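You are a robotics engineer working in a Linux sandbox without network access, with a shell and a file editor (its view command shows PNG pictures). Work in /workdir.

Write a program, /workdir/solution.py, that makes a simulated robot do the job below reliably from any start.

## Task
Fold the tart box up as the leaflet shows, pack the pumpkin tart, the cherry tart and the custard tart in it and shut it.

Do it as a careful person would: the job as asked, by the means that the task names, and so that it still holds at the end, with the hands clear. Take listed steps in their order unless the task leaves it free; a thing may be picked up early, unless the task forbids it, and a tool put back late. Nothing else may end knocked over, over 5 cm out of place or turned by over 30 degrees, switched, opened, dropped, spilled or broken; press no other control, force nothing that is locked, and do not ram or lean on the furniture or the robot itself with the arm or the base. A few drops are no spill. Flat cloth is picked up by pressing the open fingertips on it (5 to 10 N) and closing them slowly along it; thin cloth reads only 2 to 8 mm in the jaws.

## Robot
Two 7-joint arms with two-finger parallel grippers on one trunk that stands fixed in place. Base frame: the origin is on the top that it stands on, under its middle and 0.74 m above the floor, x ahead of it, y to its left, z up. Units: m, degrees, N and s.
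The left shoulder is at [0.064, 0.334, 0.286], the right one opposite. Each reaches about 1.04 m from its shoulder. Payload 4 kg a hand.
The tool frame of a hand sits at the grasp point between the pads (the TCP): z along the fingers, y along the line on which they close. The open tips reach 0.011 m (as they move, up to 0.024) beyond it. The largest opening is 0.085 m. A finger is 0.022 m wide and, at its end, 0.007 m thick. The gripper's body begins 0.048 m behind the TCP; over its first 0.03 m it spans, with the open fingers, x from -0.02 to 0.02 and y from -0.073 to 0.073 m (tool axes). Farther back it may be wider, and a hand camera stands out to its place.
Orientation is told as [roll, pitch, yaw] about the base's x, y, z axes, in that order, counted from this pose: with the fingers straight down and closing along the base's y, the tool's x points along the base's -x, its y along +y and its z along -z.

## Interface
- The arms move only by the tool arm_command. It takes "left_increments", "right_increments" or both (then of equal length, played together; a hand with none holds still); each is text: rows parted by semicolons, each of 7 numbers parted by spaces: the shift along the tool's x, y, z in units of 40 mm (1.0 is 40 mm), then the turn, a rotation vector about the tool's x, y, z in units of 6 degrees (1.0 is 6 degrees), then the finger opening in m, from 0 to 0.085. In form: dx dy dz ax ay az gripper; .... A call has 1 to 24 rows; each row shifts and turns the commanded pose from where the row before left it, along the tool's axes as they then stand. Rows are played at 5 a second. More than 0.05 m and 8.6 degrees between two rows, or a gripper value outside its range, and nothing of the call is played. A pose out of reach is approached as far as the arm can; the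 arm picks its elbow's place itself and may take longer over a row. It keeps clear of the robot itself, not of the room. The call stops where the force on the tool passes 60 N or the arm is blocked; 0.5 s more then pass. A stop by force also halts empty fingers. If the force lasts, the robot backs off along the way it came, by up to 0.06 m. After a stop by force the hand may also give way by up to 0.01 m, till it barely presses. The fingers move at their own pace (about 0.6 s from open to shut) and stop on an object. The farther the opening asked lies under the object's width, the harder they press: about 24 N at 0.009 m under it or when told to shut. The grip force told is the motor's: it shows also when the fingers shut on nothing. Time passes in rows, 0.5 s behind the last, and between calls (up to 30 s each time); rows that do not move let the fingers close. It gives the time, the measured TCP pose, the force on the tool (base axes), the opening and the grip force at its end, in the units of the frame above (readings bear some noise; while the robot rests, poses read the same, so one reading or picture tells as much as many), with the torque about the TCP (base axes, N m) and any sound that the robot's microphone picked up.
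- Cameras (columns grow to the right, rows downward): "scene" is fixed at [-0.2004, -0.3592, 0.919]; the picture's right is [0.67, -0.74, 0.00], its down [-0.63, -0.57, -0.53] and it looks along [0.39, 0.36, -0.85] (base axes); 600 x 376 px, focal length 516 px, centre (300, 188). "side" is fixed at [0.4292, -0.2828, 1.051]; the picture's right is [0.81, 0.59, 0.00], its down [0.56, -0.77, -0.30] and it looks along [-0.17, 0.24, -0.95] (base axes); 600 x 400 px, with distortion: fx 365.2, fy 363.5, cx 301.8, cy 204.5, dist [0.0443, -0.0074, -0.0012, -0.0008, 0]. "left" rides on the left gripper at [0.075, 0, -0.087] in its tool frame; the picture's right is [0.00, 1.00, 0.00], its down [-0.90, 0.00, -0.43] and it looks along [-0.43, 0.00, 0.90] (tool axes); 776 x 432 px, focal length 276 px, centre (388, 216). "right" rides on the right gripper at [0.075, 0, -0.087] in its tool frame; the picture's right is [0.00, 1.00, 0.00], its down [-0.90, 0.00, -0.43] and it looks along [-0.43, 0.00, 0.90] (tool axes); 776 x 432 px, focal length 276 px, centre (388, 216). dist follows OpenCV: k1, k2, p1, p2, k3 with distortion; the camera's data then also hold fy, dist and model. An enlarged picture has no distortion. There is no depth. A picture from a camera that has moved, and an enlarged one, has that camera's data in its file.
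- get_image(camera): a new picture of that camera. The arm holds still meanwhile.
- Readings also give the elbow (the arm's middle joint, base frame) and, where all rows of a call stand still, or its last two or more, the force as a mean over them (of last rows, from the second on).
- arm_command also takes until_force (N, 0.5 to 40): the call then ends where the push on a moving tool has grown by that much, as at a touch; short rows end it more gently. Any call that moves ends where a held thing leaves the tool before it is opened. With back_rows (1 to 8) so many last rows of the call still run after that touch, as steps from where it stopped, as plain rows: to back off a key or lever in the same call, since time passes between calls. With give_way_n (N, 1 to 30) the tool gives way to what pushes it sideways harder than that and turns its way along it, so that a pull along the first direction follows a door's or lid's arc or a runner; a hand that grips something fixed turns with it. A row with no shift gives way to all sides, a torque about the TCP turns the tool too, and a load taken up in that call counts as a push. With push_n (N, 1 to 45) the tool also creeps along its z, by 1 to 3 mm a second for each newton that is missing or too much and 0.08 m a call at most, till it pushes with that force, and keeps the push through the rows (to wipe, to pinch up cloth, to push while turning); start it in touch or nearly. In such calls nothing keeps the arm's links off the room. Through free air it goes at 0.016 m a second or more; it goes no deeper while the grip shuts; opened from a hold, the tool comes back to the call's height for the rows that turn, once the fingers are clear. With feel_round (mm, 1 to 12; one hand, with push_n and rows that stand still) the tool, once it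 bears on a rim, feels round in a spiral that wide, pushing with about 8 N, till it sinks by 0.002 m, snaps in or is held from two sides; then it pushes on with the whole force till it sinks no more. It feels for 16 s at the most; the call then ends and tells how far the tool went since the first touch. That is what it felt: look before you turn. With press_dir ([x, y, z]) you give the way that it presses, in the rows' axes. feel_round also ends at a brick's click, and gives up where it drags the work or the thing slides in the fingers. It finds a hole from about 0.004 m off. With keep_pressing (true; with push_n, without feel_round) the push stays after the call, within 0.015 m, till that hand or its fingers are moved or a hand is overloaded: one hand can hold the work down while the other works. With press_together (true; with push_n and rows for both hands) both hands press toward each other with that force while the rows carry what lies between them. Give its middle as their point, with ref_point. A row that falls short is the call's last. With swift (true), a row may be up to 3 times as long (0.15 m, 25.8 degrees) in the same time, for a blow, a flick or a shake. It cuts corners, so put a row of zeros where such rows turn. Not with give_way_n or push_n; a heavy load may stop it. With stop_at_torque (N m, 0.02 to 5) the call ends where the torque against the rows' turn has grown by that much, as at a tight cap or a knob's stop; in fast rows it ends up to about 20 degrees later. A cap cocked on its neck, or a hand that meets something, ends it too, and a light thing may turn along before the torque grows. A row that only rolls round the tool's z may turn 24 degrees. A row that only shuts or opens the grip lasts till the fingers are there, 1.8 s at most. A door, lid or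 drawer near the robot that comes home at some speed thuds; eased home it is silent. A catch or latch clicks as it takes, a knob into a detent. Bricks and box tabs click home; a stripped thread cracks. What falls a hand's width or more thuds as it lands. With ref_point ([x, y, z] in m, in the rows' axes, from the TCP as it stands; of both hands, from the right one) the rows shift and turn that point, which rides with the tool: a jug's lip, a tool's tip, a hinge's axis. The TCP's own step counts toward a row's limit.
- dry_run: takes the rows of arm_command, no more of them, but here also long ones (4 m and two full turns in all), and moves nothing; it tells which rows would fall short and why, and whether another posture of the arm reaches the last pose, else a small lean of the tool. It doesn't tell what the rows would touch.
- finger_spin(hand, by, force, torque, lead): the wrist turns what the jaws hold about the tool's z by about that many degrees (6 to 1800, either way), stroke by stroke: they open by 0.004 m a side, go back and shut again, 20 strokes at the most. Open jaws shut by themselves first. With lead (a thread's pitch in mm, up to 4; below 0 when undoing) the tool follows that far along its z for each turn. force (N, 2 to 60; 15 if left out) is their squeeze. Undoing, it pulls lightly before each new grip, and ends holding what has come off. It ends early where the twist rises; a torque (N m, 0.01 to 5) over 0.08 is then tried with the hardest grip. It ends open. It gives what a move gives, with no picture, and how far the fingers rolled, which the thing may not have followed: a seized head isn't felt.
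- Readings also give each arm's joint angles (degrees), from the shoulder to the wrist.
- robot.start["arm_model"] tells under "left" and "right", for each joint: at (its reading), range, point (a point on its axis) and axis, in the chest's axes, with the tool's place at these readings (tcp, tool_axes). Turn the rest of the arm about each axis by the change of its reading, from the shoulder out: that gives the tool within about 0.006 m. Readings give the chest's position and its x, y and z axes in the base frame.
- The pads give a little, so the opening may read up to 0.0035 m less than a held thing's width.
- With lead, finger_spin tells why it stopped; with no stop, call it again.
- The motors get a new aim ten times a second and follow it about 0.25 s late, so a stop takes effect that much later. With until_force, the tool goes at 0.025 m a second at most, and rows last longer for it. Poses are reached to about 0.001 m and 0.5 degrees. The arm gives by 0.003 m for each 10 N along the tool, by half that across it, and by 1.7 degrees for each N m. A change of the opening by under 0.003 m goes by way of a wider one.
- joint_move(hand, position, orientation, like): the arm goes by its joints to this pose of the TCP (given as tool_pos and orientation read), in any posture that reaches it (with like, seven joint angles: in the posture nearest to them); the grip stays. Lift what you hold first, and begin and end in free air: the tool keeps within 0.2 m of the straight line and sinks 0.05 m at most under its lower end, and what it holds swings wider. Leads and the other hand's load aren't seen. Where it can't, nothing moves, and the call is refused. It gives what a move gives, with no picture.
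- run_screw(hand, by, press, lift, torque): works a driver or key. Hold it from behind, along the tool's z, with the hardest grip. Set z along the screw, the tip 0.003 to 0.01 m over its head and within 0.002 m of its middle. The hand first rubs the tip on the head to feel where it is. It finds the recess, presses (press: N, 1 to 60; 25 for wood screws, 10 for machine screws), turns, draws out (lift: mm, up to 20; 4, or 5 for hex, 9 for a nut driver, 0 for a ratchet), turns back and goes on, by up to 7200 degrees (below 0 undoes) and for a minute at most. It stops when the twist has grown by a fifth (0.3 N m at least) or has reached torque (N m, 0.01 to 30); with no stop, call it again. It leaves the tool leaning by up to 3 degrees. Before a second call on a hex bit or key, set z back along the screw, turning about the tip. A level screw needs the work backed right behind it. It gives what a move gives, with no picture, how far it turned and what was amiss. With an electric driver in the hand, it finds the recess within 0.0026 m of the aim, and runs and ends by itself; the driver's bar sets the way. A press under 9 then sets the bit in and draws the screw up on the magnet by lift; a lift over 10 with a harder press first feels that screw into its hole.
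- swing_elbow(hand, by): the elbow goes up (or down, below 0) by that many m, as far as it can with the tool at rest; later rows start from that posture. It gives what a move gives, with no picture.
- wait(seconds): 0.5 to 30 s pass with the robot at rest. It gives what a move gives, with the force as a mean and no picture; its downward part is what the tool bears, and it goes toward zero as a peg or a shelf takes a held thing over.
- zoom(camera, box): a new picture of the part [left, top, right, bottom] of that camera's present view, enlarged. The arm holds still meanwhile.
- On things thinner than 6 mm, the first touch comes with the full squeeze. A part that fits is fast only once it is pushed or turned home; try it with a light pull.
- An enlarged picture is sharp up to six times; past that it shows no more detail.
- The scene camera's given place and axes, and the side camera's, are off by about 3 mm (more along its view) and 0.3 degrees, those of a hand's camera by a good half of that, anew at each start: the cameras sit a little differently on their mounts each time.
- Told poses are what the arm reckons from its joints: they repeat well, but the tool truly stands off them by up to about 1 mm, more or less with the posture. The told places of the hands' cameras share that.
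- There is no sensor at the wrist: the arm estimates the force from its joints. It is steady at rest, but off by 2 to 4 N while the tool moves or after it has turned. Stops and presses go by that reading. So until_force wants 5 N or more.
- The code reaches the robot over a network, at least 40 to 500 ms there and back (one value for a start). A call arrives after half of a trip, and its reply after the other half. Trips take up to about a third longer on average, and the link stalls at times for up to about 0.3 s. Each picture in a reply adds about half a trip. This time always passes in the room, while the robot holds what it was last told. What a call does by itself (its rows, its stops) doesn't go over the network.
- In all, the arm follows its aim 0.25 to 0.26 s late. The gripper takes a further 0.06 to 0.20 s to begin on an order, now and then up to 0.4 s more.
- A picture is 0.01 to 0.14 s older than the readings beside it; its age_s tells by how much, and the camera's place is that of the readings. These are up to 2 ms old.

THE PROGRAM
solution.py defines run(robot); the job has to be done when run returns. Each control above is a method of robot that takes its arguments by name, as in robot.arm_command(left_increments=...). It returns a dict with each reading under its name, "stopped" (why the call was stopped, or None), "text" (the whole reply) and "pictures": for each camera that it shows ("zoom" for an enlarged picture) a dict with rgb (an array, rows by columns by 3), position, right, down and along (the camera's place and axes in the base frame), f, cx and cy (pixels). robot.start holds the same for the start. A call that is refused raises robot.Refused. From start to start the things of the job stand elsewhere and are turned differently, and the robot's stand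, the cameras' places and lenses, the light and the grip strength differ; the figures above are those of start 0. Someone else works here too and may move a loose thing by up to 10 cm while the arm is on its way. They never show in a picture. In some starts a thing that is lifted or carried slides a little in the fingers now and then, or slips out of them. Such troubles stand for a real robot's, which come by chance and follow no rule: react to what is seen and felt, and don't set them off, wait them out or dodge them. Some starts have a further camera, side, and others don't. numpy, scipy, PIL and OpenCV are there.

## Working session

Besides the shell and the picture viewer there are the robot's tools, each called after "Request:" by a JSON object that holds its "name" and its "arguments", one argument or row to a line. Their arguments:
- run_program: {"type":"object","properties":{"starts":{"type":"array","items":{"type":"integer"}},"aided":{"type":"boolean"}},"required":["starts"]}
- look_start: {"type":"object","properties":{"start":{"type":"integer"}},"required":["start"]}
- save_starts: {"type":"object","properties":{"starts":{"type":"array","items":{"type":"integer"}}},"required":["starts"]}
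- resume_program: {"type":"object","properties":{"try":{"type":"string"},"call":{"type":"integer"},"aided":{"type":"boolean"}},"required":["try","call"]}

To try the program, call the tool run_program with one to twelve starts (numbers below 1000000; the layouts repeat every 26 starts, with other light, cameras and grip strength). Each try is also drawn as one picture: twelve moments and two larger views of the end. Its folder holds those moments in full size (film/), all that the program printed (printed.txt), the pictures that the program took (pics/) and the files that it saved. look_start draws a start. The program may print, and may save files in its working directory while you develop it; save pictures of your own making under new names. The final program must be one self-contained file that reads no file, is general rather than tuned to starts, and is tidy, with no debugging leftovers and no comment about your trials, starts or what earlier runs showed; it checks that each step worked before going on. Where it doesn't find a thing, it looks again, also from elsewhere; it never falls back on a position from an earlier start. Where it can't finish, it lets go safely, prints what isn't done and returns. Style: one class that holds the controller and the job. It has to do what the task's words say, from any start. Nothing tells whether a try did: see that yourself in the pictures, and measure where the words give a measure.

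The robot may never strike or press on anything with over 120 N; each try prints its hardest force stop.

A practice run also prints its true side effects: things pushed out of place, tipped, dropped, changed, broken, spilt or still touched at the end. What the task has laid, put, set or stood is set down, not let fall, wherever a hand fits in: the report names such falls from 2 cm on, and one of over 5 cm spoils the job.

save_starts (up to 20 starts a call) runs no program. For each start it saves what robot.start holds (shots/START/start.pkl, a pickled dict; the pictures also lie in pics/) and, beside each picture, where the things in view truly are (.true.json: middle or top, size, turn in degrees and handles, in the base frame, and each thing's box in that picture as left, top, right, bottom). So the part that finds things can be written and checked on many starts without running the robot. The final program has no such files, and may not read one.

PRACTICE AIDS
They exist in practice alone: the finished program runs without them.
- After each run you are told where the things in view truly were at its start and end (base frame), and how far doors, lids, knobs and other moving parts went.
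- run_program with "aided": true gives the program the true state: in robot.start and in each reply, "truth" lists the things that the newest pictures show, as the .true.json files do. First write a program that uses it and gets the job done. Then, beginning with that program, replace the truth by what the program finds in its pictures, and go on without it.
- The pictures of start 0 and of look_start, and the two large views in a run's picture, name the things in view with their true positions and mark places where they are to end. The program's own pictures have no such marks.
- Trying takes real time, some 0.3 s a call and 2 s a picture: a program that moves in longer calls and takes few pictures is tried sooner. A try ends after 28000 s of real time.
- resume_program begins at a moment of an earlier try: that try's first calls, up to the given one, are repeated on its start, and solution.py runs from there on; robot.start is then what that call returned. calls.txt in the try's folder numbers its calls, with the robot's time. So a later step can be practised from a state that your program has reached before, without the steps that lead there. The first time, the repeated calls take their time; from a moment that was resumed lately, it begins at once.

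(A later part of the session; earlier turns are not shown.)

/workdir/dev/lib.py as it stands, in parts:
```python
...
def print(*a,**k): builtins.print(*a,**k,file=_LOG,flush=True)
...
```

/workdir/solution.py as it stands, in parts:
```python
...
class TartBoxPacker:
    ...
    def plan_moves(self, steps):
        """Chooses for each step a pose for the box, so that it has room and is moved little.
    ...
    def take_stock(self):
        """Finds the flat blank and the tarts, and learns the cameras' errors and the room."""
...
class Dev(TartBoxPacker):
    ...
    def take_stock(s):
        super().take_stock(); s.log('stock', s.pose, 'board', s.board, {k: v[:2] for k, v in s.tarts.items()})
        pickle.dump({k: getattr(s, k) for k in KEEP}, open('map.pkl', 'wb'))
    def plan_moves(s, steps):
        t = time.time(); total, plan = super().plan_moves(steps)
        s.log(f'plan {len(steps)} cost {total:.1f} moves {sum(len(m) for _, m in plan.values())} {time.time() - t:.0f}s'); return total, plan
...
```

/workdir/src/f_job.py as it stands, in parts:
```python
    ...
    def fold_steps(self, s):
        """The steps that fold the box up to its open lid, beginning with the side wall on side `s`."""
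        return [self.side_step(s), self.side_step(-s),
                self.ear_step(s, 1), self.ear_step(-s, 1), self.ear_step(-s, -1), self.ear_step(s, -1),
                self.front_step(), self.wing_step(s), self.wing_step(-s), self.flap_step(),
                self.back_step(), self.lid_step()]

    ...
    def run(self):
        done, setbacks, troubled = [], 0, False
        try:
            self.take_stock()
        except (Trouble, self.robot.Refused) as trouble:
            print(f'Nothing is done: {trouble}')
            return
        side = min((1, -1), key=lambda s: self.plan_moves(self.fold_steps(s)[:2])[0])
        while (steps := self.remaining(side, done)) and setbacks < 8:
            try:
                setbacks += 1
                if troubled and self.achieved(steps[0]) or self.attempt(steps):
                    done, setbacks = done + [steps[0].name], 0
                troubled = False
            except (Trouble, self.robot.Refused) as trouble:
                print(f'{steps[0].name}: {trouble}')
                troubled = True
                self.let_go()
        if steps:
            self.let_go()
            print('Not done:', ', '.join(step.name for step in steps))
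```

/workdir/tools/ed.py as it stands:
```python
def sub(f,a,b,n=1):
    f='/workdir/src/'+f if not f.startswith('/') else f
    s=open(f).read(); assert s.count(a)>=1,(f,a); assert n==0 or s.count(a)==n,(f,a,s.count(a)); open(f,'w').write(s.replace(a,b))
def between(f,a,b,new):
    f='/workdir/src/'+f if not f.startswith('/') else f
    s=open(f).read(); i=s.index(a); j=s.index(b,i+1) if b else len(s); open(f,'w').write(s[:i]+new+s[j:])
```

```bash
cd /workdir/tools; cat > e1.py <<'E'
from ed import *
sub('f_job.py','''            self.take_stock()
        except (Trouble, self.robot.Refused) as trouble:
            print(f'Nothing is done: {trouble}')
            return
        side = min((1, -1), key=lambda s: self.plan_moves(self.fold_steps(s)[:2])[0])
''','''            self.take_stock()
            side = min((1, -1), key=lambda s: self.plan_moves(self.fold_steps(s)[:2])[0])
        except (Trouble, ValueError, self.robot.Refused) as trouble:
            print(f'Nothing is done: {trouble}')
            return
''')
sub('f_job.py','''            except (Trouble, self.robot.Refused) as trouble:
                print(f'{steps[0].name}: {trouble}')
''','''            except (Trouble, ValueError, self.robot.Refused) as trouble:
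                print(f'{steps[0].name}: {trouble}')
''')
E
python e1.py; cat build.sh; cd ..; tools/build.sh final; wc solution.py; python -m pyflakes solution.py 2>&1 | head; awk 'length>120' solution.py | wc -l; sed -n 1,140p solution.py
```

```text
#!/bin/bash
# build.sh final | dev USE_TRUTH MAX_BAD [extra.py]
cd /workdir
if [ "$1" = final ]; then cat src/[a-z]_*.py > solution.py
else (cat src/[a-y]_*.py dev/devsub.py; echo "USE_TRUTH=${2:-0}; MAX_BAD=${3:-3}"; [ -n "$4" ] && cat $4) > solution.py; fi
python -c "import ast;ast.parse(open('solution.py').read())" && wc -l solution.py
1756 solution.py
 1756 11941 99761 solution.py
python3.13: No module named pyflakes
0
"""Folds the tart box, packs the pumpkin, cherry and custard tarts in it and shuts it.

Lengths are in mm and angles in degrees; metres appear only in the robot's own calls.
The box frame lies under the middle of the box's floor: X points to a side wall, Y to
the lid, Z up. A box pose is (x, y, yaw) in the robot's base frame.
"""
import contextlib
import functools
import itertools
import re
from collections import namedtuple

import cv2
import numpy as np
from scipy import ndimage, sparse, spatial
from scipy.sparse import csgraph
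from scipy.spatial.transform import Rotation

HANDS = ('left', 'right')
OTHER = {'left': 'right', 'right': 'left'}
UP = np.array([0.0, 0.0, 1.0])

# ---------------------------------------------------------------- the robot
FINGERS_DOWN = np.diag([-1.0, 1.0, -1.0])
UPPER_ARM, FOREARM, WRIST = 421.0, 314.0, 309.0
LINK_GIRTHS = 125, 105, 105
TABLE_HEIGHT, FREE_HEIGHT = 740.0, 75.0
LEAST_SLACK, AMPLE_SLACK = -5.0, 25.0
MAST = ((0, 0, 0), (0, 0, 60), 44), ((35, 0, 80), (-60, 0, 150), 40), ((-25, 0, 120), (-110, 0, 800), 32)
MAST_AT_ELBOW = np.array([-72.0, 0.0, 500.0])

# ---------------------------------------------------------------- the things
CARD = 3.0
TART_RADIUS, TART_TOP = 26.5, 17.0
BOARD_HEIGHT, BOARD_OUTLINE = 10.0, [(-130, -65), (130, -65), (130, 65), (-130, 65)]
BOARD_POINTS = np.array(list(itertools.product(range(-125, 126, 10), range(-60, 61, 10), [BOARD_HEIGHT])))
# Each tart's filling: the range of its hue in Lab, and the least depth of its colour.
FILLINGS = {'pumpkin': (44, 64, 0.55), 'cherry': (15, 44, 0.4), 'custard': (74, 110, 0.42)}
TARTS = tuple(FILLINGS)
TART_GRIP = 48.0
# How far the hand is sent past a card's edge to grip it by friction; the arm gives about 2 N for each mm.
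EDGE_PRESS = 10.5
# Where the tarts go in the box frame, and the way that the hand faces there.
TART_SLOTS = (42, 21, 0), (-42, 21, 0), (0, -26, -90)
SIDE_NAMES = {1: 'right', -1: 'left'}


def mirrored(name, parent, corners):
    """A panel on the +X side and its twin on the -X side."""
    return {(name, s): (parent if isinstance(parent, str) else (parent[0], s), [(s * x, y) for x, y in corners])
            for s in (1, -1)}


# Each panel: its parent and its outline in the flat blank, beginning with its crease.
PANELS = {
    'floor': (None, [(-84, -76.5), (84, -76.5), (84, 76.5), (-84, 76.5)]),
    **mirrored('side', 'floor', [(84, 73.4), (84, -73.4), (125.2, -73.4), (125.2, 73.4)]),
    **mirrored('front ear', ('side',), [(123.3, -73.4), (87.2, -73.4), (87.2, -126.5), (113.3, -126.5),
                                        (123.3, -106.5)]),
    **mirrored('back ear', ('side',), [(123.3, 73.4), (87.2, 73.4), (87.2, 121.5), (113.3, 121.5), (123.3, 101.5)]),
    'front': ('floor', [(-85.5, -76.5), (85.5, -76.5), (85.5, -117.8), (-85.5, -117.8)]),
    'rim': ('front', [(-81.5, -117.8), (81.5, -117.8), (81.5, -124.5), (-81.5, -124.5)]),
    'inner': ('rim', [(-81.5, -124.5), (81.5, -124.5), (78.5, -164), (-78.5, -164)]),
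    'back': ('floor', [(-84, 76.5), (84, 76.5), (84, 117.4), (-84, 117.4)]),
    'lid': ('back', [(-79.6, 117.4), (79.6, 117.4), (79.6, 260.3), (-79.6, 260.3)]),
    **mirrored('wing', 'lid', [(79.6, 255), (79.6, 124), (88, 125.7), (100, 138), (112.3, 159), (112.3, 241.5)]),
    'flap': ('lid', [(-74.8, 260.3), (74.8, 260.3), (62.7, 293.4), (-62.7, 293.4)]),
}
CREASES = [name for name in PANELS if name != 'floor']
SLOTS = [[(s * 28, -72), (s * 65, -72), (s * 65, -67.5), (s * 28, -67.5)] for s in (1, -1)]
TABS = (28, 65)
# The folds that the inner wall holds once its tabs are in their slots.
LOCKED_FOLDS = {'front': 89.0, 'rim': 82.5, 'inner': 96.5,
                **{(name, s): 89.0 for name in ('side', 'front ear') for s in (1, -1)}}

# The map of the table top: its corner in the base frame, its cell and its shape.
MAP_CORNER, MAP_CELL, MAP_SHAPE = np.array([-240.0, -780.0]), 3.0, (340, 520)
MAP_POINTS = np.dstack([*(MAP_CORNER[:, None, None] + MAP_CELL * np.indices(MAP_SHAPE)), np.zeros(MAP_SHAPE)])

# A hand's place: the TCP, the tool's axes as columns, and the finger opening.
Place = namedtuple('Place', 'point axes grip')
# A picture: colours, where the robot hides nothing, and the camera's data.
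View = namedtuple('View', 'hand colour clear origin axes focal centre')
# Edge samples as one view shows them: their index, base-frame point, pixel, outward image normal,
# pixels per mm, the width in pixels of the card's cut face beyond them, and how plainly that kind of edge shows.
Edges = namedtuple('Edges', 'index point pixel across scale band worth')
# The box as fitted to views: how much their edges speak for it, the share of its edges that they show, the
# uncertainty of its pose in mm, its pose and its folds.
Fit = namedtuple('Fit', 'score agreement doubt pose folds')
# One way to do a step: the working hand's key places in the box frame (the first is its hover), the choices of key
# places for the other hand, what the step's method needs to know, and the most slack that each hand has this way.
Way = namedtuple('Way', 'keys helps detail hands', defaults=(dict.fromkeys(HANDS, AMPLE_SLACK),))
# A step of the job: the folds that it should leave, the least that will do, its ways, the force that holds the card
# down, its method, and the tart that it fetches.
Step = namedtuple('Step', 'name folds least ways force method tart', defaults=(None,))


class Trouble(Exception):
    """A step did not come off."""


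def unit(v):
    v = np.asarray(v, float)
    return v / np.maximum(np.linalg.norm(v, axis=-1, keepdims=True), 1e-9)


def wrap(angle):
    return (np.asarray(angle) + 180.0) % 360.0 - 180.0


def heading(angle):
    """The level unit vector at this angle."""
    a = np.radians(angle)
    return np.stack([np.cos(a), np.sin(a), np.zeros_like(a)], -1)


def bearing(v):
    return np.degrees(np.arctan2(v[..., 1], v[..., 0]))


def turn(axis, angle):
    return Rotation.from_rotvec(np.multiply.outer(np.radians(angle), axis)).as_matrix()


def dot(a, b):
    return np.einsum('...i,...i', a, b)


def yawed(angle):
    ahead = heading(angle)
    return np.stack([ahead, heading(np.add(angle, 90)), np.broadcast_to(UP, ahead.shape)], -1)


def placed(points, pose):
    """Box-frame points in the base frame; with many poses, one set for each."""
    pose = np.asarray(pose, float)
    shift = pose * (1, 1, 0)
    return np.asarray(points, float) @ yawed(pose[..., 2]).swapaxes(-1, -2) + (
        shift[..., None, :] if pose.ndim > 1 else shift)
```

Request:
{"name": "run_program", "arguments": {
  "starts": [156,157,160,163,164,166,167,171,175,178,180,181]
}}

```text
start 156: the program ran to its end; ended at 677 s after 385 calls; force stops 0; side effects: none; picture: runs/071_start156/film.png
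truly, at the start (base frame, m): tart box middle [0.212, 0.1, 0.002], turned 54.0 degrees; pumpkin tart middle [0.342, -0.288, 0.019], turned 44.0 degrees; tart box inside top [0.21, 0.101, 0.003], turned 54.0 degrees; cherry tart middle [0.283, -0.226, 0.019], turned 44.0 degrees; custard tart middle [0.223, -0.164, 0.019], turned 44.0 degrees; tart box right front ear middle [0.353, 0.128, 0.002], turned to -0.0 degrees (shut 90.0, open 0.0); tart box inner wall middle [0.329, 0.016, 0.002], turned to 0.0 degrees (shut 90.0, open 0.0); tart box wall top middle [0.31, 0.03, 0.002], turned to -0.0 degrees (shut 90.0, open 0.0); tart box front wall middle [0.291, 0.044, 0.002], turned to -0.0 degrees (shut 90.0, open 0.0); tart box right side middle [0.273, 0.185, 0.002], turned to 0.0 degrees (shut 90.0, open 0.0); tart box left front ear middle [0.231, -0.042, 0.002], turned to -0.0 degrees (shut 90.0, open 0.0); tart box right back ear middle [0.194, 0.241, 0.002], turned to 0.0 degrees (shut 90.0, open 0.0); tart board middle [0.283, -0.226, 0.005], turned 44.0 degrees; tart box left side middle [0.151, 0.015, 0.002], turned to 0.0 degrees (shut 90.0, open 0.0); tart box back wall middle [0.133, 0.157, 0.002], turned to -0.0 degrees (shut 90.0, open 0.0)
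truly, at the end (base frame, m): tart box middle [0.323, -0.006, 0.002], turned 64.0 degrees; pumpkin tart middle [0.323, 0.041, 0.012], turned 48.0 degrees; tart box inside top [0.321, -0.005, 0.003], turned 64.0 degrees; cherry tart middle [0.285, -0.035, 0.012], turned 50.0 degrees; custard tart middle [0.35, -0.018, 0.012], turned 38.0 degrees; tart board middle [0.285, -0.229, 0.005], turned 44.0 degrees; tart box left front ear middle [0.364, -0.09, 0.022], turned to 89.5 degrees (shut 90.0, open 0.0); tart box left side middle [0.287, -0.082, 0.022], turned to 89.1 degrees (shut 90.0, open 0.0); tart box left lid wing middle [0.286, -0.077, 0.025], turned to 87.2 degrees (shut 90.0, open 0.0); tart box wall top middle [0.389, -0.037, 0.043], turned to 83.5 degrees (shut 90.0, open 0.0); tart box lid middle [0.319, -0.004, 0.041], turned to 91.0 degrees (shut 90.0, open 0.0); tart box front wall middle [0.392, -0.039, 0.022], turned to 89.3 degrees (shut 90.0, open 0.0); tart box inner wall middle [0.386, -0.036, 0.023], turned to 95.5 degrees (shut 90.0, open 0.0); tart box lid flap middle [0.381, -0.033, 0.023], turned to 96.5 degrees (shut 90.0, open 0.0); tart box right front ear middle [0.415, 0.016, 0.022], turned to 89.5 degrees (shut 90.0, open 0.0); tart box right lid wing middle [0.356, 0.068, 0.025], turned to 87.2 degrees (shut 90.0, open 0.0)
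truly, parts that move: tart box right front ear turns from 90 (shut) to 0 (open) degrees: -0 at the start, -6.1 to 151.3 on the way, 89.5 at the end; tart box inner wall turns from 90 (shut) to 0 (open) degrees: 0 at the start, -0.2 to 108.9 on the way, 95.5 at the end; tart box wall top turns from 90 (shut) to 0 (open) degrees: -0 at the start, -0.3 to 98.2 on the way, 83.5 at the end; tart box front wall turns from 90 (shut) to 0 (open) degrees: -0 at the start, -0.2 to 90.8 on the way, 89.3 at the end; tart box right side turns from 90 (shut) to 0 (open) degrees: 0 at the start, 0 to 137.2 on the way, 89.1 at the end; tart box left front ear turns from 90 (shut) to 0 (open) degrees: -0 at the start, -2.2 to 155.1 on the way, 89.5 at the end; tart box right back ear turns from 90 (shut) to 0 (open) degrees: 0 at the start, -6 to 161.1 on the way, 91.2 at the end; tart box left side turns from 90 (shut) to 0 (open) degrees: 0 at the start, -0.1 to 135.4 on the way, 89.1 at the end

start 157: the program ran to its end; ended at 724 s after 419 calls; force stops 0; side effects: none; picture: runs/071_start157/film.png
truly, at the start (base frame, m): tart box middle [0.124, 0.177, 0.002], turned -169.0 degrees; pumpkin tart middle [0.252, 0.385, 0.019], turned -4.0 degrees; tart box inside top [0.125, 0.176, 0.003], turned -169.0 degrees; cherry tart middle [0.258, 0.47, 0.019], turned -4.0 degrees; custard tart middle [0.265, 0.556, 0.019], turned -4.0 degrees; tart box leaflet middle [0.57, 0.051, 0.133], turned -103.0 degrees; tart box left lid wing middle [0.253, 0.006, 0.002], turned to 0.0 degrees (shut 90.0, open 0.0); tart box left back ear middle [0.245, 0.102, 0.002], turned to 0.0 degrees (shut 90.0, open 0.0); tart box left side middle [0.227, 0.197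, 0.002], turned to 0.0 degrees (shut 90.0, open 0.0); tart box lid middle [0.159, -0.009, 0.002], turned to 0.0 degrees (shut 90.0, open 0.0); tart box back wall middle [0.142, 0.082, 0.002], turned to -0.0 degrees (shut 90.0, open 0.0); tart box lid flap middle [0.175, -0.095, 0.002], turned to 0.0 degrees (shut 90.0, open 0.0); tart board middle [0.258, 0.47, 0.005], turned -4.0 degrees; tart box left front ear middle [0.209, 0.294, 0.002], turned to -0.0 degrees (shut 90.0, open 0.0); tart box right lid wing middle [0.066, -0.029, 0.002], turned to 0.0 degrees (shut 90.0, open 0.0); tart box right back ear middle [0.039, 0.063, 0.002], turned to 0.0 degrees (shut 90.0, open 0.0)
truly, at the end (base frame, m): tart box middle [0.241, 0.08, 0.002], turned 31.0 degrees; pumpkin tart middle [0.267, 0.119, 0.012], turned 107.0 degrees; tart box inside top [0.24, 0.081, 0.003], turned 31.0 degrees; cherry tart middle [0.196, 0.076, 0.012], turned -14.0 degrees; tart box wall top middle [0.279, 0.017, 0.043], turned to 82.2 degrees (shut 90.0, open 0.0); tart box left front ear middle [0.228, -0.013, 0.022], turned to 89.5 degrees (shut 90.0, open 0.0); tart box front wall middle [0.281, 0.014, 0.022], turned to 89.3 degrees (shut 90.0, open 0.0); tart box inner wall middle [0.277, 0.02, 0.023], turned to 96.7 degrees (shut 90.0, open 0.0); tart box lid flap middle [0.274, 0.025, 0.023], turned to 100.9 degrees (shut 90.0, open 0.0); tart box right front ear middle [0.329, 0.047, 0.022], turned to 89.5 degrees (shut 90.0, open 0.0); tart box lid middle [0.239, 0.084, 0.041], turned to 90.7 degrees (shut 90.0, open 0.0); tart box left lid wing middle [0.171, 0.041, 0.025], turned to 87.1 degrees (shut 90.0, open 0.0); tart box left side middle [0.169, 0.037, 0.022], turned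 to 89.1 degrees (shut 90.0, open 0.0); tart box right lid wing middle [0.309, 0.123, 0.025], turned to 87.1 degrees (shut 90.0, open 0.0); tart box right side middle [0.314, 0.123, 0.022], turned to 89.1 degrees (shut 90.0, open 0.0); tart box back wall middle [0.202, 0.145, 0.022], turned to 90.6 degrees (shut 90.0, open 0.0)
truly, parts that move: tart box left lid wing turns from 90 (shut) to 0 (open) degrees: 0 at the start, 0 to 98.4 on the way, 87.1 at the end; tart box left back ear turns from 90 (shut) to 0 (open) degrees: 0 at the start, -4.5 to 156.6 on the way, 89.4 at the end; tart box left side turns from 90 (shut) to 0 (open) degrees: 0 at the start, 0 to 136.5 on the way, 89.1 at the end; tart box lid turns from 90 (shut) to 0 (open) degrees: 0 at the start, -0.7 to 90.7 on the way, 90.7 at the end; tart box back wall turns from 90 (shut) to 0 (open) degrees: -0 at the start, -0.3 to 90.6 on the way, 90.6 at the end; tart box lid flap turns from 90 (shut) to 0 (open) degrees: 0 at the start, 0 to 171.3 on the way, 100.9 at the end; tart box left front ear turns from 90 (shut) to 0 (open) degrees: -0 at the start, -4.6 to 153 on the way, 89.5 at the end; tart box right lid wing turns from 90 (shut) to 0 (open) degrees: 0 at the start, 0 to 97.8 on the way, 87.1 at the end

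start 160: the program ran to its end; ended at 852 s after 464 calls; force stops 0; side effects: none; picture: runs/071_start160/film.png
truly, at the start (base frame, m): tart box middle [0.184, -0.11, 0.002], turned 132.0 degrees; pumpkin tart middle [0.283, -0.552, 0.019], turned 92.0 degrees; tart box inside top [0.182, -0.111, 0.003], turned 132.0 degrees; cherry tart middle [0.197, -0.555, 0.019], turned 92.0 degrees; custard tart middle [0.111, -0.559, 0.019], turned 92.0 degrees; tart box inner wall middle [0.291, -0.013, 0.002], turned to 0.0 degrees (shut 90.0, open 0.0); tart box wall top middle [0.273, -0.028, 0.002], turned to -0.0 degrees (shut 90.0, open 0.0); tart box left front ear middle [0.327, -0.121, 0.002], turned to -0.0 degrees (shut 90.0, open 0.0); tart box front wall middle [0.256, -0.044, 0.002], turned to -0.0 degrees (shut 90.0, open 0.0); tart box right front ear middle [0.187, 0.034, 0.002], turned to -0.0 degrees (shut 90.0, open 0.0); tart board middle [0.197, -0.555, 0.005], turned 92.0 degrees; tart box left side middle [0.254, -0.187, 0.002], turned to 0.0 degrees (shut 90.0, open 0.0); tart box right side middle [0.113, -0.032, 0.002], turned to 0.0 degrees (shut 90.0, open 0.0); tart box left back ear middle [0.182, -0.252, 0.002], turned to 0.0 degrees (shut 90.0, open 0.0); tart box back wall middle [0.111, -0.175, 0.002], turned to -0.0 degrees (shut 90.0, open 0.0); tart box right back ear middle [0.042, -0.097, 0.002], turned to 0.0 degrees (shut 90.0, open 0.0)
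truly, at the end (base frame, m): tart box middle [0.238, 0.058, 0.002], turned -155.0 degrees; pumpkin tart middle [0.207, 0.022, 0.012], turned 97.0 degrees; tart box inside top [0.238, 0.057, 0.003], turned -155.0 degrees; cherry tart middle [0.283, 0.056, 0.012], turned -10.0 degrees; custard tart middle [0.226, 0.084, 0.012], turned -153.0 degrees; tart box wall top middle [0.207, 0.125, 0.043], turned to 82.7 degrees (shut 90.0, open 0.0); tart box lid middle [0.24, 0.054, 0.04], turned to 91.1 degrees (shut 90.0, open 0.0); tart box lid flap middle [0.212, 0.115, 0.022], turned to 102.5 degrees (shut 90.0, open 0.0); tart box inner wall middle [0.209, 0.122, 0.023], turned to 96.2 degrees (shut 90.0, open 0.0); tart box front wall middle [0.206, 0.128, 0.022], turned to 89.3 degrees (shut 90.0, open 0.0); tart box left front ear middle [0.261, 0.149, 0.022], turned to 89.5 degrees (shut 90.0, open 0.0); tart box right front ear middle [0.154, 0.101, 0.022], turned to 89.5 degrees (shut 90.0, open 0.0); tart box left lid wing middle [0.312, 0.089, 0.025], turned to 87.2 degrees (shut 90.0, open 0.0); tart box right lid wing middle [0.166, 0.023, 0.025], turned to 87.2 degrees (shut 90.0, open 0.0); tart box left side middle [0.314, 0.093, 0.022], turned to 89.3 degrees (shut 90.0, open 0.0); tart box right side middle [0.161, 0.023, 0.022], turned to 89.2 degrees (shut 90.0, open 0.0)
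truly, parts that move: tart box inner wall turns from 90 (shut) to 0 (open) degrees: 0 at the start, 0 to 108.6 on the way, 96.2 at the end; tart box wall top turns from 90 (shut) to 0 (open) degrees: -0 at the start, -0 to 97.7 on the way, 82.7 at the end; tart box left front ear turns from 90 (shut) to 0 (open) degrees: -0 at the start, -0.9 to 152.3 on the way, 89.5 at the end; tart box front wall turns from 90 (shut) to 0 (open) degrees: -0 at the start, -0.2 to 90.8 on the way, 89.3 at the end; tart box right front ear turns from 90 (shut) to 0 (open) degrees: -0 at the start, -4.8 to 155 on the way, 89.5 at the end; tart box left side turns from 90 (shut) to 0 (open) degrees: 0 at the start, 0 to 134.7 on the way, 89.3 at the end; tart box right side turns from 90 (shut) to 0 (open) degrees: 0 at the start, 0 to 136.6 on the way, 89.2 at the end; tart box left back ear turns from 90 (shut) to 0 (open) degrees: 0 at the start, -0.9 to 163.4 on the way, 94.1 at the end
the cherry tart: stopped in row 10 (right hand): the held thing left the tool; the commanded pose is now the measured one

start 163: the program ran to its end; ended at 1011 s after 498 calls; force stops 0; side effects: none; picture: runs/071_start163/film.png
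truly, at the start (base frame, m): tart box middle [0.114, 0.179, 0.002], turned -132.0 degrees; pumpkin tart middle [0.299, 0.386, 0.019], turned -63.0 degrees; tart box inside top [0.116, 0.178, 0.003], turned -132.0 degrees; cherry tart middle [0.375, 0.425, 0.019], turned -63.0 degrees; custard tart middle [0.452, 0.464, 0.019], turned -63.0 degrees; tart box leaflet middle [0.461, -0.044, 0.133], turned -137.0 degrees; tart box lid flap middle [0.321, -0.004, 0.002], turned to 0.0 degrees (shut 90.0, open 0.0); tart box left lid wing middle [0.321, 0.123, 0.002], turned to 0.0 degrees (shut 90.0, open 0.0); tart box lid middle [0.256, 0.054, 0.002], turned to 0.0 degrees (shut 90.0, open 0.0); tart board middle [0.375, 0.425, 0.005], turned -63.0 degrees; tart box right lid wing middle [0.195, -0.019, 0.002], turned to 0.0 degrees (shut 90.0, open 0.0); tart box back wall middle [0.187, 0.115, 0.002], turned to -0.0 degrees (shut 90.0, open 0.0); tart box left back ear middle [0.256, 0.193, 0.002], turned to 0.0 degrees (shut 90.0, open 0.0); tart box right back ear middle [0.117, 0.037, 0.002], turned to 0.0 degrees (shut 90.0, open 0.0); tart box left side middle [0.184, 0.258, 0.002], turned to 0.0 degrees (shut 90.0, open 0.0)
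truly, at the end (base frame, m): tart box middle [0.302, 0.17, 0.002], turned 49.0 degrees; pumpkin tart middle [0.311, 0.212, 0.012], turned -138.0 degrees; tart box inside top [0.301, 0.171, 0.003], turned 49.0 degrees; cherry tart middle [0.258, 0.151, 0.012], turned -140.0 degrees; tart box wall top middle [0.357, 0.122, 0.043], turned to 84.4 degrees (shut 90.0, open 0.0); tart box lid middle [0.299, 0.173, 0.04], turned to 91.2 degrees (shut 90.0, open 0.0); tart box inner wall middle [0.355, 0.124, 0.023], turned to 94.5 degrees (shut 90.0, open 0.0); tart box lid flap middle [0.35, 0.128, 0.022], turned to 98.9 degrees (shut 90.0, open 0.0); tart box front wall middle [0.36, 0.12, 0.022], turned to 89.3 degrees (shut 90.0, open 0.0); tart box right front ear middle [0.396, 0.166, 0.022], turned to 89.5 degrees (shut 90.0, open 0.0); tart box left lid wing middle [0.248, 0.111, 0.025], turned to 87.2 degrees (shut 90.0, open 0.0); tart box right lid wing middle [0.353, 0.232, 0.025], turned to 87.2 degrees (shut 90.0, open 0.0); tart box left side middle [0.247, 0.107, 0.022], turned to 89.2 degrees (shut 90.0, open 0.0); tart box right side middle [0.357, 0.234, 0.022], turned to 89.3 degrees (shut 90.0, open 0.0); tart box back wall middle [0.244, 0.22, 0.022], turned to 90.7 degrees (shut 90.0, open 0.0); tart box left back ear middle [0.207, 0.172, 0.022], turned to 92.0 degrees (shut 90.0, open 0.0)
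truly, parts that move: tart box lid flap turns from 90 (shut) to 0 (open) degrees: 0 at the start, 0 to 171.6 on the way, 98.9 at the end; tart box left lid wing turns from 90 (shut) to 0 (open) degrees: 0 at the start, 0 to 95.3 on the way, 87.2 at the end; tart box lid turns from 90 (shut) to 0 (open) degrees: 0 at the start, -0.7 to 91.2 on the way, 91.2 at the end; tart box right lid wing turns from 90 (shut) to 0 (open) degrees: 0 at the start, 0 to 97.7 on the way, 87.2 at the end; tart box back wall turns from 90 (shut) to 0 (open) degrees: -0 at the start, -0.4 to 90.7 on the way, 90.7 at the end; tart box left back ear turns from 90 (shut) to 0 (open) degrees: 0 at the start, -2.6 to 160.8 on the way, 92 at the end; tart box right back ear turns from 90 (shut) to 0 (open) degrees: 0 at the start, -6.2 to 161.6 on the way, 92.5 at the end; tart box left side turns from 90 (shut) to 0 (open) degrees: 0 at the start, 0 to 135.6 on the way, 89.2 at the end
the pumpkin tart: the fingers did not come down beside the tart
the pumpkin tart: the fingers did not come down beside the tart

start 164: the program ran to its end; ended at 835 s after 466 calls; force stops 0; side effects: none; picture: runs/071_start164/film.png
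truly, at the start (base frame, m): tart box middle [0.186, -0.139, 0.002], turned 154.0 degrees; pumpkin tart middle [0.188, 0.093, 0.019], turned -3.0 degrees; tart box inside top [0.185, -0.14, 0.003], turned 154.0 degrees; cherry tart middle [0.193, 0.179, 0.019], turned -3.0 degrees; custard tart middle [0.197, 0.265, 0.019], turned -3.0 degrees; tart box left front ear middle [0.323, -0.095, 0.002], turned to -0.0 degrees (shut 90.0, open 0.0); tart box inner wall middle [0.248, -0.009, 0.002], turned to 0.0 degrees (shut 90.0, open 0.0); tart box wall top middle [0.238, -0.03, 0.002], turned to -0.0 degrees (shut 90.0, open 0.0); tart box front wall middle [0.228, -0.051, 0.002], turned to -0.0 degrees (shut 90.0, open 0.0); tart box leaflet middle [0.552, -0.243, 0.133], turned -80.0 degrees; tart board middle [0.193, 0.179, 0.005], turned -3.0 degrees; tart box left side middle [0.28, -0.184, 0.002], turned to 0.0 degrees (shut 90.0, open 0.0); tart box right front ear middle [0.134, -0.004, 0.002], turned to -0.0 degrees (shut 90.0, open 0.0); tart box left back ear middle [0.238, -0.271, 0.002], turned to 0.0 degrees (shut 90.0, open 0.0); tart box right side middle [0.091, -0.093, 0.002], turned to 0.0 degrees (shut 90.0, open 0.0); tart box back wall middle [0.143, -0.227, 0.002], turned to -0.0 degrees (shut 90.0, open 0.0)
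truly, at the end (base frame, m): tart box middle [0.158, -0.097, 0.002], turned 64.0 degrees; pumpkin tart middle [0.188, 0.093, 0.019], turned -3.0 degrees; tart box inside top [0.157, -0.096, 0.003], turned 64.0 degrees; cherry tart middle [0.193, 0.179, 0.019], turned -3.0 degrees; custard tart middle [0.197, 0.265, 0.019], turned -3.0 degrees; tart box inner wall middle [0.26, -0.147, 0.043], turned to 47.1 degrees (shut 90.0, open 0.0); tart box wall top middle [0.263, -0.148, 0.021], turned to 33.6 degrees (shut 90.0, open 0.0); tart box left front ear middle [0.198, -0.185, 0.025], turned to 87.4 degrees (shut 90.0, open 0.0); tart box leaflet middle [0.552, -0.243, 0.133], turned -80.0 degrees; tart box front wall middle [0.244, -0.139, 0.01], turned to 23.1 degrees (shut 90.0, open 0.0); tart box right front ear middle [0.253, -0.074, 0.026], turned to 86.4 degrees (shut 90.0, open 0.0); tart box left side middle [0.12, -0.175, 0.022], turned to 81.8 degrees (shut 90.0, open 0.0); tart box right side middle [0.197, -0.019, 0.022], turned to 81.0 degrees (shut 90.0, open 0.0); tart box right back ear middle [0.121, -0.007, 0.025], turned to 91.6 degrees (shut 90.0, open 0.0); tart box left back ear middle [0.065, -0.123, 0.025], turned to 93.0 degrees (shut 90.0, open 0.0); tart box back wall middle [0.071, -0.054, 0.002], turned to 0.1 degrees (shut 90.0, open 0.0)
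truly, parts that move: tart box left front ear turns from 90 (shut) to 0 (open) degrees: -0 at the start, -5.8 to 154.7 on the way, 87.4 at the end; tart box inner wall turns from 90 (shut) to 0 (open) degrees: 0 at the start, 0 to 110.3 on the way, 47.1 at the end; tart box wall top turns from 90 (shut) to 0 (open) degrees: -0 at the start, -0 to 83.1 on the way, 33.6 at the end; tart box front wall turns from 90 (shut) to 0 (open) degrees: -0 at the start, -0.2 to 91 on the way, 23.1 at the end; tart box left side turns from 90 (shut) to 0 (open) degrees: 0 at the start, 0 to 137.1 on the way, 81.8 at the end; tart box right front ear turns from 90 (shut) to 0 (open) degrees: -0 at the start, -4.1 to 152.8 on the way, 86.4 at the end; tart box left back ear turns from 90 (shut) to 0 (open) degrees: 0 at the start, -5.8 to 164.6 on the way, 93 at the end; tart box right side turns from 90 (shut) to 0 (open) degrees: 0 at the start, 0 to 136.3 on the way, 81 at the end
Not done: the front wall, the right wing, the left wing, the flap, the back wall, the lid, the pumpkin tart, the cherry tart, the custard tart, the wings, the lid shut

start 166: the program ran to its end; ended at 826 s after 427 calls; force stops 0; side effects: none; picture: runs/071_start166/film.png
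truly, at the start (base frame, m): tart box middle [0.189, 0.095, 0.002], turned 94.0 degrees; pumpkin tart middle [0.21, -0.292, 0.019], turned -8.0 degrees; tart box inside top [0.188, 0.095, 0.003], turned 94.0 degrees; cherry tart middle [0.222, -0.207, 0.019], turned -8.0 degrees; custard tart middle [0.234, -0.122, 0.019], turned -8.0 degrees; tart board middle [0.222, -0.207, 0.005], turned -8.0 degrees; tart box inner wall middle [0.334, 0.106, 0.002], turned to 0.0 degrees (shut 90.0, open 0.0); tart box left front ear middle [0.296, -0.002, 0.002], turned to -0.0 degrees (shut 90.0, open 0.0); tart box wall top middle [0.31, 0.104, 0.002], turned to 0.0 degrees (shut 90.0, open 0.0); tart box front wall middle [0.286, 0.102, 0.002], turned to -0.0 degrees (shut 90.0, open 0.0)
truly, at the end (base frame, m): tart box middle [0.287, 0.067, 0.002], turned -145.0 degrees; pumpkin tart middle [0.265, 0.026, 0.012], turned -53.0 degrees; tart box inside top [0.288, 0.065, 0.003], turned -145.0 degrees; cherry tart middle [0.333, 0.073, 0.012], turned -53.0 degrees; custard tart middle [0.273, 0.088, 0.012], turned -64.0 degrees; tart box wall top middle [0.245, 0.127, 0.043], turned to 84.2 degrees (shut 90.0, open 0.0); tart box lid middle [0.29, 0.063, 0.04], turned to 91.1 degrees (shut 90.0, open 0.0); tart box lid flap middle [0.251, 0.119, 0.022], turned to 99.5 degrees (shut 90.0, open 0.0); tart box inner wall middle [0.247, 0.124, 0.023], turned to 94.7 degrees (shut 90.0, open 0.0); tart box front wall middle [0.243, 0.13, 0.022], turned to 89.3 degrees (shut 90.0, open 0.0); tart box right front ear middle [0.197, 0.093, 0.022], turned to 89.5 degrees (shut 90.0, open 0.0); tart box left front ear middle [0.293, 0.16, 0.022], turned to 89.5 degrees (shut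 90.0, open 0.0); tart box right lid wing middle [0.222, 0.019, 0.025], turned to 87.2 degrees (shut 90.0, open 0.0); tart box left lid wing middle [0.354, 0.111, 0.025], turned to 87.2 degrees (shut 90.0, open 0.0); tart box right side middle [0.218, 0.018, 0.022], turned to 89.3 degrees (shut 90.0, open 0.0); tart box left side middle [0.356, 0.115, 0.022], turned to 89.2 degrees (shut 90.0, open 0.0)
truly, parts that move: tart box inner wall turns from 90 (shut) to 0 (open) degrees: 0 at the start, 0 to 108.5 on the way, 94.7 at the end; tart box left front ear turns from 90 (shut) to 0 (open) degrees: -0 at the start, -2.5 to 152.8 on the way, 89.5 at the end; tart box wall top turns from 90 (shut) to 0 (open) degrees: 0 at the start, -0.1 to 97.7 on the way, 84.2 at the end; tart box front wall turns from 90 (shut) to 0 (open) degrees: -0 at the start, -0.1 to 90.9 on the way, 89.3 at the end; tart box right front ear turns from 90 (shut) to 0 (open) degrees: -0 at the start, -7.4 to 152.2 on the way, 89.5 at the end; tart box right side turns from 90 (shut) to 0 (open) degrees: 0 at the start, 0 to 137.8 on the way, 89.3 at the end; tart box left side turns from 90 (shut) to 0 (open) degrees: 0 at the start, 0 to 135.6 on the way, 89.2 at the end; tart box right back ear turns from 90 (shut) to 0 (open) degrees: 0 at the start, -7.3 to 163.9 on the way, 93.7 at the end

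start 167: the program ran to its end; ended at 744 s after 436 calls; force stops 0; side effects: none; picture: runs/071_start167/film.png
truly, at the start (base frame, m): tart box middle [0.2, 0.135, 0.002], turned 27.0 degrees; pumpkin tart middle [0.149, -0.149, 0.019], turned -91.0 degrees; tart box inside top [0.2, 0.136, 0.003], turned 27.0 degrees; cherry tart middle [0.235, -0.151, 0.019], turned -91.0 degrees; custard tart middle [0.321, -0.152, 0.019], turned -91.0 degrees; tart box right front ear middle [0.338, 0.094, 0.002], turned to -0.0 degrees (shut 90.0, open 0.0); tart box right side middle [0.294, 0.182, 0.002], turned to 0.0 degrees (shut 90.0, open 0.0); tart box front wall middle [0.245, 0.048, 0.002], turned to -0.0 degrees (shut 90.0, open 0.0); tart box wall top middle [0.255, 0.027, 0.002], turned to -0.0 degrees (shut 90.0, open 0.0); tart box inner wall middle [0.266, 0.006, 0.002], turned to 0.0 degrees (shut 90.0, open 0.0); tart box right back ear middle [0.249, 0.268, 0.002], turned to 0.0 degrees (shut 90.0, open 0.0); tart board middle [0.235, -0.151, 0.005], turned -91.0 degrees; tart box back wall middle [0.156, 0.221, 0.002], turned to -0.0 degrees (shut 90.0, open 0.0); tart box left front ear middle [0.152, -0.001, 0.002], turned to -0.0 degrees (shut 90.0, open 0.0); tart box right lid wing middle [0.198, 0.349, 0.002], turned to 0.0 degrees (shut 90.0, open 0.0); tart box left side middle [0.107, 0.087, 0.002], turned to 0.0 degrees (shut 90.0, open 0.0)
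truly, at the end (base frame, m): tart box middle [0.284, 0.085, 0.002], turned 32.0 degrees; pumpkin tart middle [0.307, 0.125, 0.012], turned -98.0 degrees; tart box inside top [0.283, 0.086, 0.003], turned 32.0 degrees; cherry tart middle [0.237, 0.079, 0.012], turned -100.0 degrees; custard tart middle [0.299, 0.061, 0.012], turned -89.0 degrees; tart box wall top middle [0.323, 0.022, 0.043], turned to 83.8 degrees (shut 90.0, open 0.0); tart box lid middle [0.282, 0.089, 0.04], turned to 91.1 degrees (shut 90.0, open 0.0); tart box lid flap middle [0.318, 0.03, 0.022], turned to 98.1 degrees (shut 90.0, open 0.0); tart box inner wall middle [0.321, 0.025, 0.023], turned to 95.2 degrees (shut 90.0, open 0.0); tart box front wall middle [0.325, 0.019, 0.022], turned to 89.3 degrees (shut 90.0, open 0.0); tart box right front ear middle [0.373, 0.053, 0.022], turned to 89.5 degrees (shut 90.0, open 0.0); tart box left front ear middle [0.273, -0.009, 0.022], turned to 89.5 degrees (shut 90.0, open 0.0); tart box right lid wing middle [0.351, 0.129, 0.025], turned to 87.3 degrees (shut 90.0, open 0.0); tart box left lid wing middle [0.215, 0.044, 0.025], turned to 87.2 degrees (shut 90.0, open 0.0); tart box right side middle [0.356, 0.129, 0.022], turned to 89.9 degrees (shut 90.0, open 0.0); tart box left side middle [0.213, 0.04, 0.022], turned to 89.2 degrees (shut 90.0, open 0.0)
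truly, parts that move: tart box right front ear turns from 90 (shut) to 0 (open) degrees: -0 at the start, -7 to 155.4 on the way, 89.5 at the end; tart box right side turns from 90 (shut) to 0 (open) degrees: 0 at the start, 0 to 137.7 on the way, 89.9 at the end; tart box front wall turns from 90 (shut) to 0 (open) degrees: -0 at the start, -0.1 to 90.9 on the way, 89.3 at the end; tart box wall top turns from 90 (shut) to 0 (open) degrees: -0 at the start, -0 to 98.1 on the way, 83.8 at the end; tart box inner wall turns from 90 (shut) to 0 (open) degrees: 0 at the start, 0 to 108.6 on the way, 95.2 at the end; tart box right back ear turns from 90 (shut) to 0 (open) degrees: 0 at the start, -7 to 159.5 on the way, 90.1 at the end; tart box back wall turns from 90 (shut) to 0 (open) degrees: -0 at the start, -0.3 to 84 on the way, 44.7 at the end; tart box left front ear turns from 90 (shut) to 0 (open) degrees: -0 at the start, -4.6 to 152.4 on the way, 89.5 at the end

start 171: the program ran to its end; ended at 876 s after 488 calls; force stops 0; side effects: none; picture: runs/071_start171/film.png
truly, at the start (base frame, m): tart box middle [0.103, -0.159, 0.002], turned -91.0 degrees; pumpkin tart middle [0.185, 0.085, 0.019], turned 0.0 degrees; tart box inside top [0.104, -0.159, 0.003], turned -91.0 degrees; cherry tart middle [0.185, 0.171, 0.019], turned 0.0 degrees; custard tart middle [0.185, 0.257, 0.019], turned 0.0 degrees; tart box leaflet middle [0.55, -0.169, 0.133], turned -98.0 degrees; tart box lid flap middle [0.379, -0.166, 0.002], turned to 0.0 degrees (shut 90.0, open 0.0); tart box left lid wing middle [0.297, -0.069, 0.002], turned to 0.0 degrees (shut 90.0, open 0.0); tart box lid middle [0.292, -0.164, 0.002], turned to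 0.0 degrees (shut 90.0, open 0.0); tart box left back ear middle [0.202, -0.057, 0.002], turned to 0.0 degrees (shut 90.0, open 0.0); tart box right lid wing middle [0.292, -0.259, 0.002], turned to 0.0 degrees (shut 90.0, open 0.0); tart board middle [0.185, 0.171, 0.005], turned 0.0 degrees; tart box back wall middle [0.2, -0.161, 0.002], turned to -0.0 degrees (shut 90.0, open 0.0); tart box right back ear middle [0.197, -0.266, 0.002], turned to 0.0 degrees (shut 90.0, open 0.0); tart box left side middle [0.105, -0.054, 0.002], turned to 0.0 degrees (shut 90.0, open 0.0)
truly, at the end (base frame, m): tart box middle [0.398, 0.21, 0.002], turned -138.0 degrees; pumpkin tart middle [0.381, 0.167, 0.012], turned 61.0 degrees; tart box inside top [0.399, 0.209, 0.003], turned -138.0 degrees; cherry tart middle [0.443, 0.221, 0.012], turned -79.0 degrees; custard tart middle [0.379, 0.23, 0.012], turned 52.0 degrees; tart box wall top middle [0.349, 0.265, 0.043], turned to 81.3 degrees (shut 90.0, open 0.0); tart box lid middle [0.401, 0.207, 0.041], turned to 90.9 degrees (shut 90.0, open 0.0); tart box lid flap middle [0.356, 0.257, 0.023], turned to 102.1 degrees (shut 90.0, open 0.0); tart box inner wall middle [0.352, 0.262, 0.023], turned to 97.6 degrees (shut 90.0, open 0.0); tart box front wall middle [0.347, 0.267, 0.022], turned to 89.3 degrees (shut 90.0, open 0.0); tart box right front ear middle [0.305, 0.226, 0.022], turned to 89.5 degrees (shut 90.0, open 0.0); tart box left front ear middle [0.393, 0.304, 0.022], turned to 89.5 degrees (shut 90.0, open 0.0); tart box right lid wing middle [0.339, 0.155, 0.025], turned to 87.2 degrees (shut 90.0, open 0.0); tart box right side middle [0.335, 0.154, 0.022], turned to 89.2 degrees (shut 90.0, open 0.0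); tart box left side middle [0.461, 0.266, 0.022], turned to 89.1 degrees (shut 90.0, open 0.0); tart box back wall middle [0.449, 0.153, 0.022], turned to 90.6 degrees (shut 90.0, open 0.0)
truly, parts that move: tart box lid flap turns from 90 (shut) to 0 (open) degrees: 0 at the start, 0 to 171.5 on the way, 102.1 at the end; tart box left lid wing turns from 90 (shut) to 0 (open) degrees: 0 at the start, 0 to 97.3 on the way, 87.2 at the end; tart box lid turns from 90 (shut) to 0 (open) degrees: 0 at the start, -0.8 to 90.9 on the way, 90.9 at the end; tart box left back ear turns from 90 (shut) to 0 (open) degrees: 0 at the start, -5.5 to 159.1 on the way, 90.2 at the end; tart box right lid wing turns from 90 (shut) to 0 (open) degrees: 0 at the start, 0 to 95.3 on the way, 87.2 at the end; tart box back wall turns from 90 (shut) to 0 (open) degrees: -0 at the start, -0.3 to 90.6 on the way, 90.6 at the end; tart box right back ear turns from 90 (shut) to 0 (open) degrees: 0 at the start, -3.5 to 163.2 on the way, 93.1 at the end; tart box left side turns from 90 (shut) to 0 (open) degrees: 0 at the start, -0.1 to 137 on the way, 89.1 at the end
the front wall: the inner wall did not go down
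the custard tart: the fingers did not shut on the tart

start 175: the program ran to its end; ended at 857 s after 440 calls; force stops 0; side effects: none; picture: runs/071_start175/film.png
truly, at the start (base frame, m): tart box middle [0.207, 0.198, 0.002], turned 148.0 degrees; pumpkin tart middle [0.465, 0.518, 0.019], turned 102.0 degrees; tart box inside top [0.206, 0.197, 0.003], turned 148.0 degrees; cherry tart middle [0.381, 0.499, 0.019], turned 102.0 degrees; custard tart middle [0.297, 0.481, 0.019], turned 102.0 degrees; tart box leaflet middle [0.416, -0.119, 0.133], turned -150.0 degrees; tart box left back ear middle [0.245, 0.061, 0.002], turned to 0.0 degrees (shut 90.0, open 0.0); tart box left side middle [0.296, 0.143, 0.002], turned to 0.0 degrees (shut 90.0, open 0.0); tart board middle [0.381, 0.499, 0.005], turned 102.0 degrees; tart box left lid wing middle [0.187, -0.015, 0.002], turned to 0.0 degrees (shut 90.0, open 0.0); tart box left front ear middle [0.347, 0.228, 0.002], turned to -0.0 degrees (shut 90.0, open 0.0); tart box back wall middle [0.156, 0.115, 0.002], turned to -0.0 degrees (shut 90.0, open 0.0); tart box lid middle [0.108, 0.037, 0.002], turned to 0.0 degrees (shut 90.0, open 0.0); tart box front wall middle [0.258, 0.281, 0.002], turned to -0.0 degrees (shut 90.0, open 0.0); tart box inner wall middle [0.282, 0.321, 0.002], turned to 0.0 degrees (shut 90.0, open 0.0); tart box wall top middle [0.27, 0.301, 0.002], turned to -0.0 degrees (shut 90.0, open 0.0)
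truly, at the end (base frame, m): tart box middle [0.373, 0.232, 0.002], turned 66.0 degrees; pumpkin tart middle [0.371, 0.279, 0.012], turned 49.0 degrees; tart box inside top [0.371, 0.232, 0.003], turned 66.0 degrees; cherry tart middle [0.337, 0.202, 0.012], turned 49.0 degrees; custard tart middle [0.398, 0.22, 0.012], turned 38.0 degrees; tart box wall top middle [0.44, 0.201, 0.043], turned to 82.1 degrees (shut 90.0, open 0.0); tart box lid middle [0.369, 0.234, 0.04], turned to 91.1 degrees (shut 90.0, open 0.0); tart box lid flap middle [0.431, 0.206, 0.023], turned to 101.1 degrees (shut 90.0, open 0.0); tart box inner wall middle [0.437, 0.203, 0.023], turned to 96.8 degrees (shut 90.0, open 0.0); tart box front wall middle [0.443, 0.2, 0.022], turned to 89.3 degrees (shut 90.0, open 0.0); tart box left front ear middle [0.416, 0.148, 0.022], turned to 89.5 degrees (shut 90.0, open 0.0); tart box right lid wing middle [0.404, 0.306, 0.025], turned to 87.2 degrees (shut 90.0, open 0.0); tart box left lid wing middle [0.338, 0.159, 0.025], turned to 87.2 degrees (shut 90.0, open 0.0); tart box right side middle [0.408, 0.309, 0.022], turned to 89.2 degrees (shut 90.0, open 0.0); tart box left side middle [0.338, 0.155, 0.022], turned to 89.2 degrees (shut 90.0, open 0.0); tart box back wall middle [0.303, 0.263, 0.022], turned to 90.6 degrees (shut 90.0, open 0.0)
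truly, parts that move: tart box left back ear turns from 90 (shut) to 0 (open) degrees: 0 at the start, -1.7 to 159 on the way, 90.5 at the end; tart box left side turns from 90 (shut) to 0 (open) degrees: 0 at the start, 0 to 135.1 on the way, 89.2 at the end; tart box left lid wing turns from 90 (shut) to 0 (open) degrees: 0 at the start, 0 to 100.1 on the way, 87.2 at the end; tart box left front ear turns from 90 (shut) to 0 (open) degrees: -0 at the start, -1.8 to 153.6 on the way, 89.5 at the end; tart box back wall turns from 90 (shut) to 0 (open) degrees: -0 at the start, -0.3 to 90.6 on the way, 90.6 at the end; tart box lid turns from 90 (shut) to 0 (open) degrees: 0 at the start, -0.8 to 91.1 on the way, 91.1 at the end; tart box front wall turns from 90 (shut) to 0 (open) degrees: -0 at the start, -0.1 to 91.1 on the way, 89.3 at the end; tart box inner wall turns from 90 (shut) to 0 (open) degrees: 0 at the start, 0 to 108.6 on the way, 96.8 at the end

start 178: the program ran to its end; ended at 851 s after 465 calls; force stops 0; side effects: none; picture: runs/071_start178/film.png
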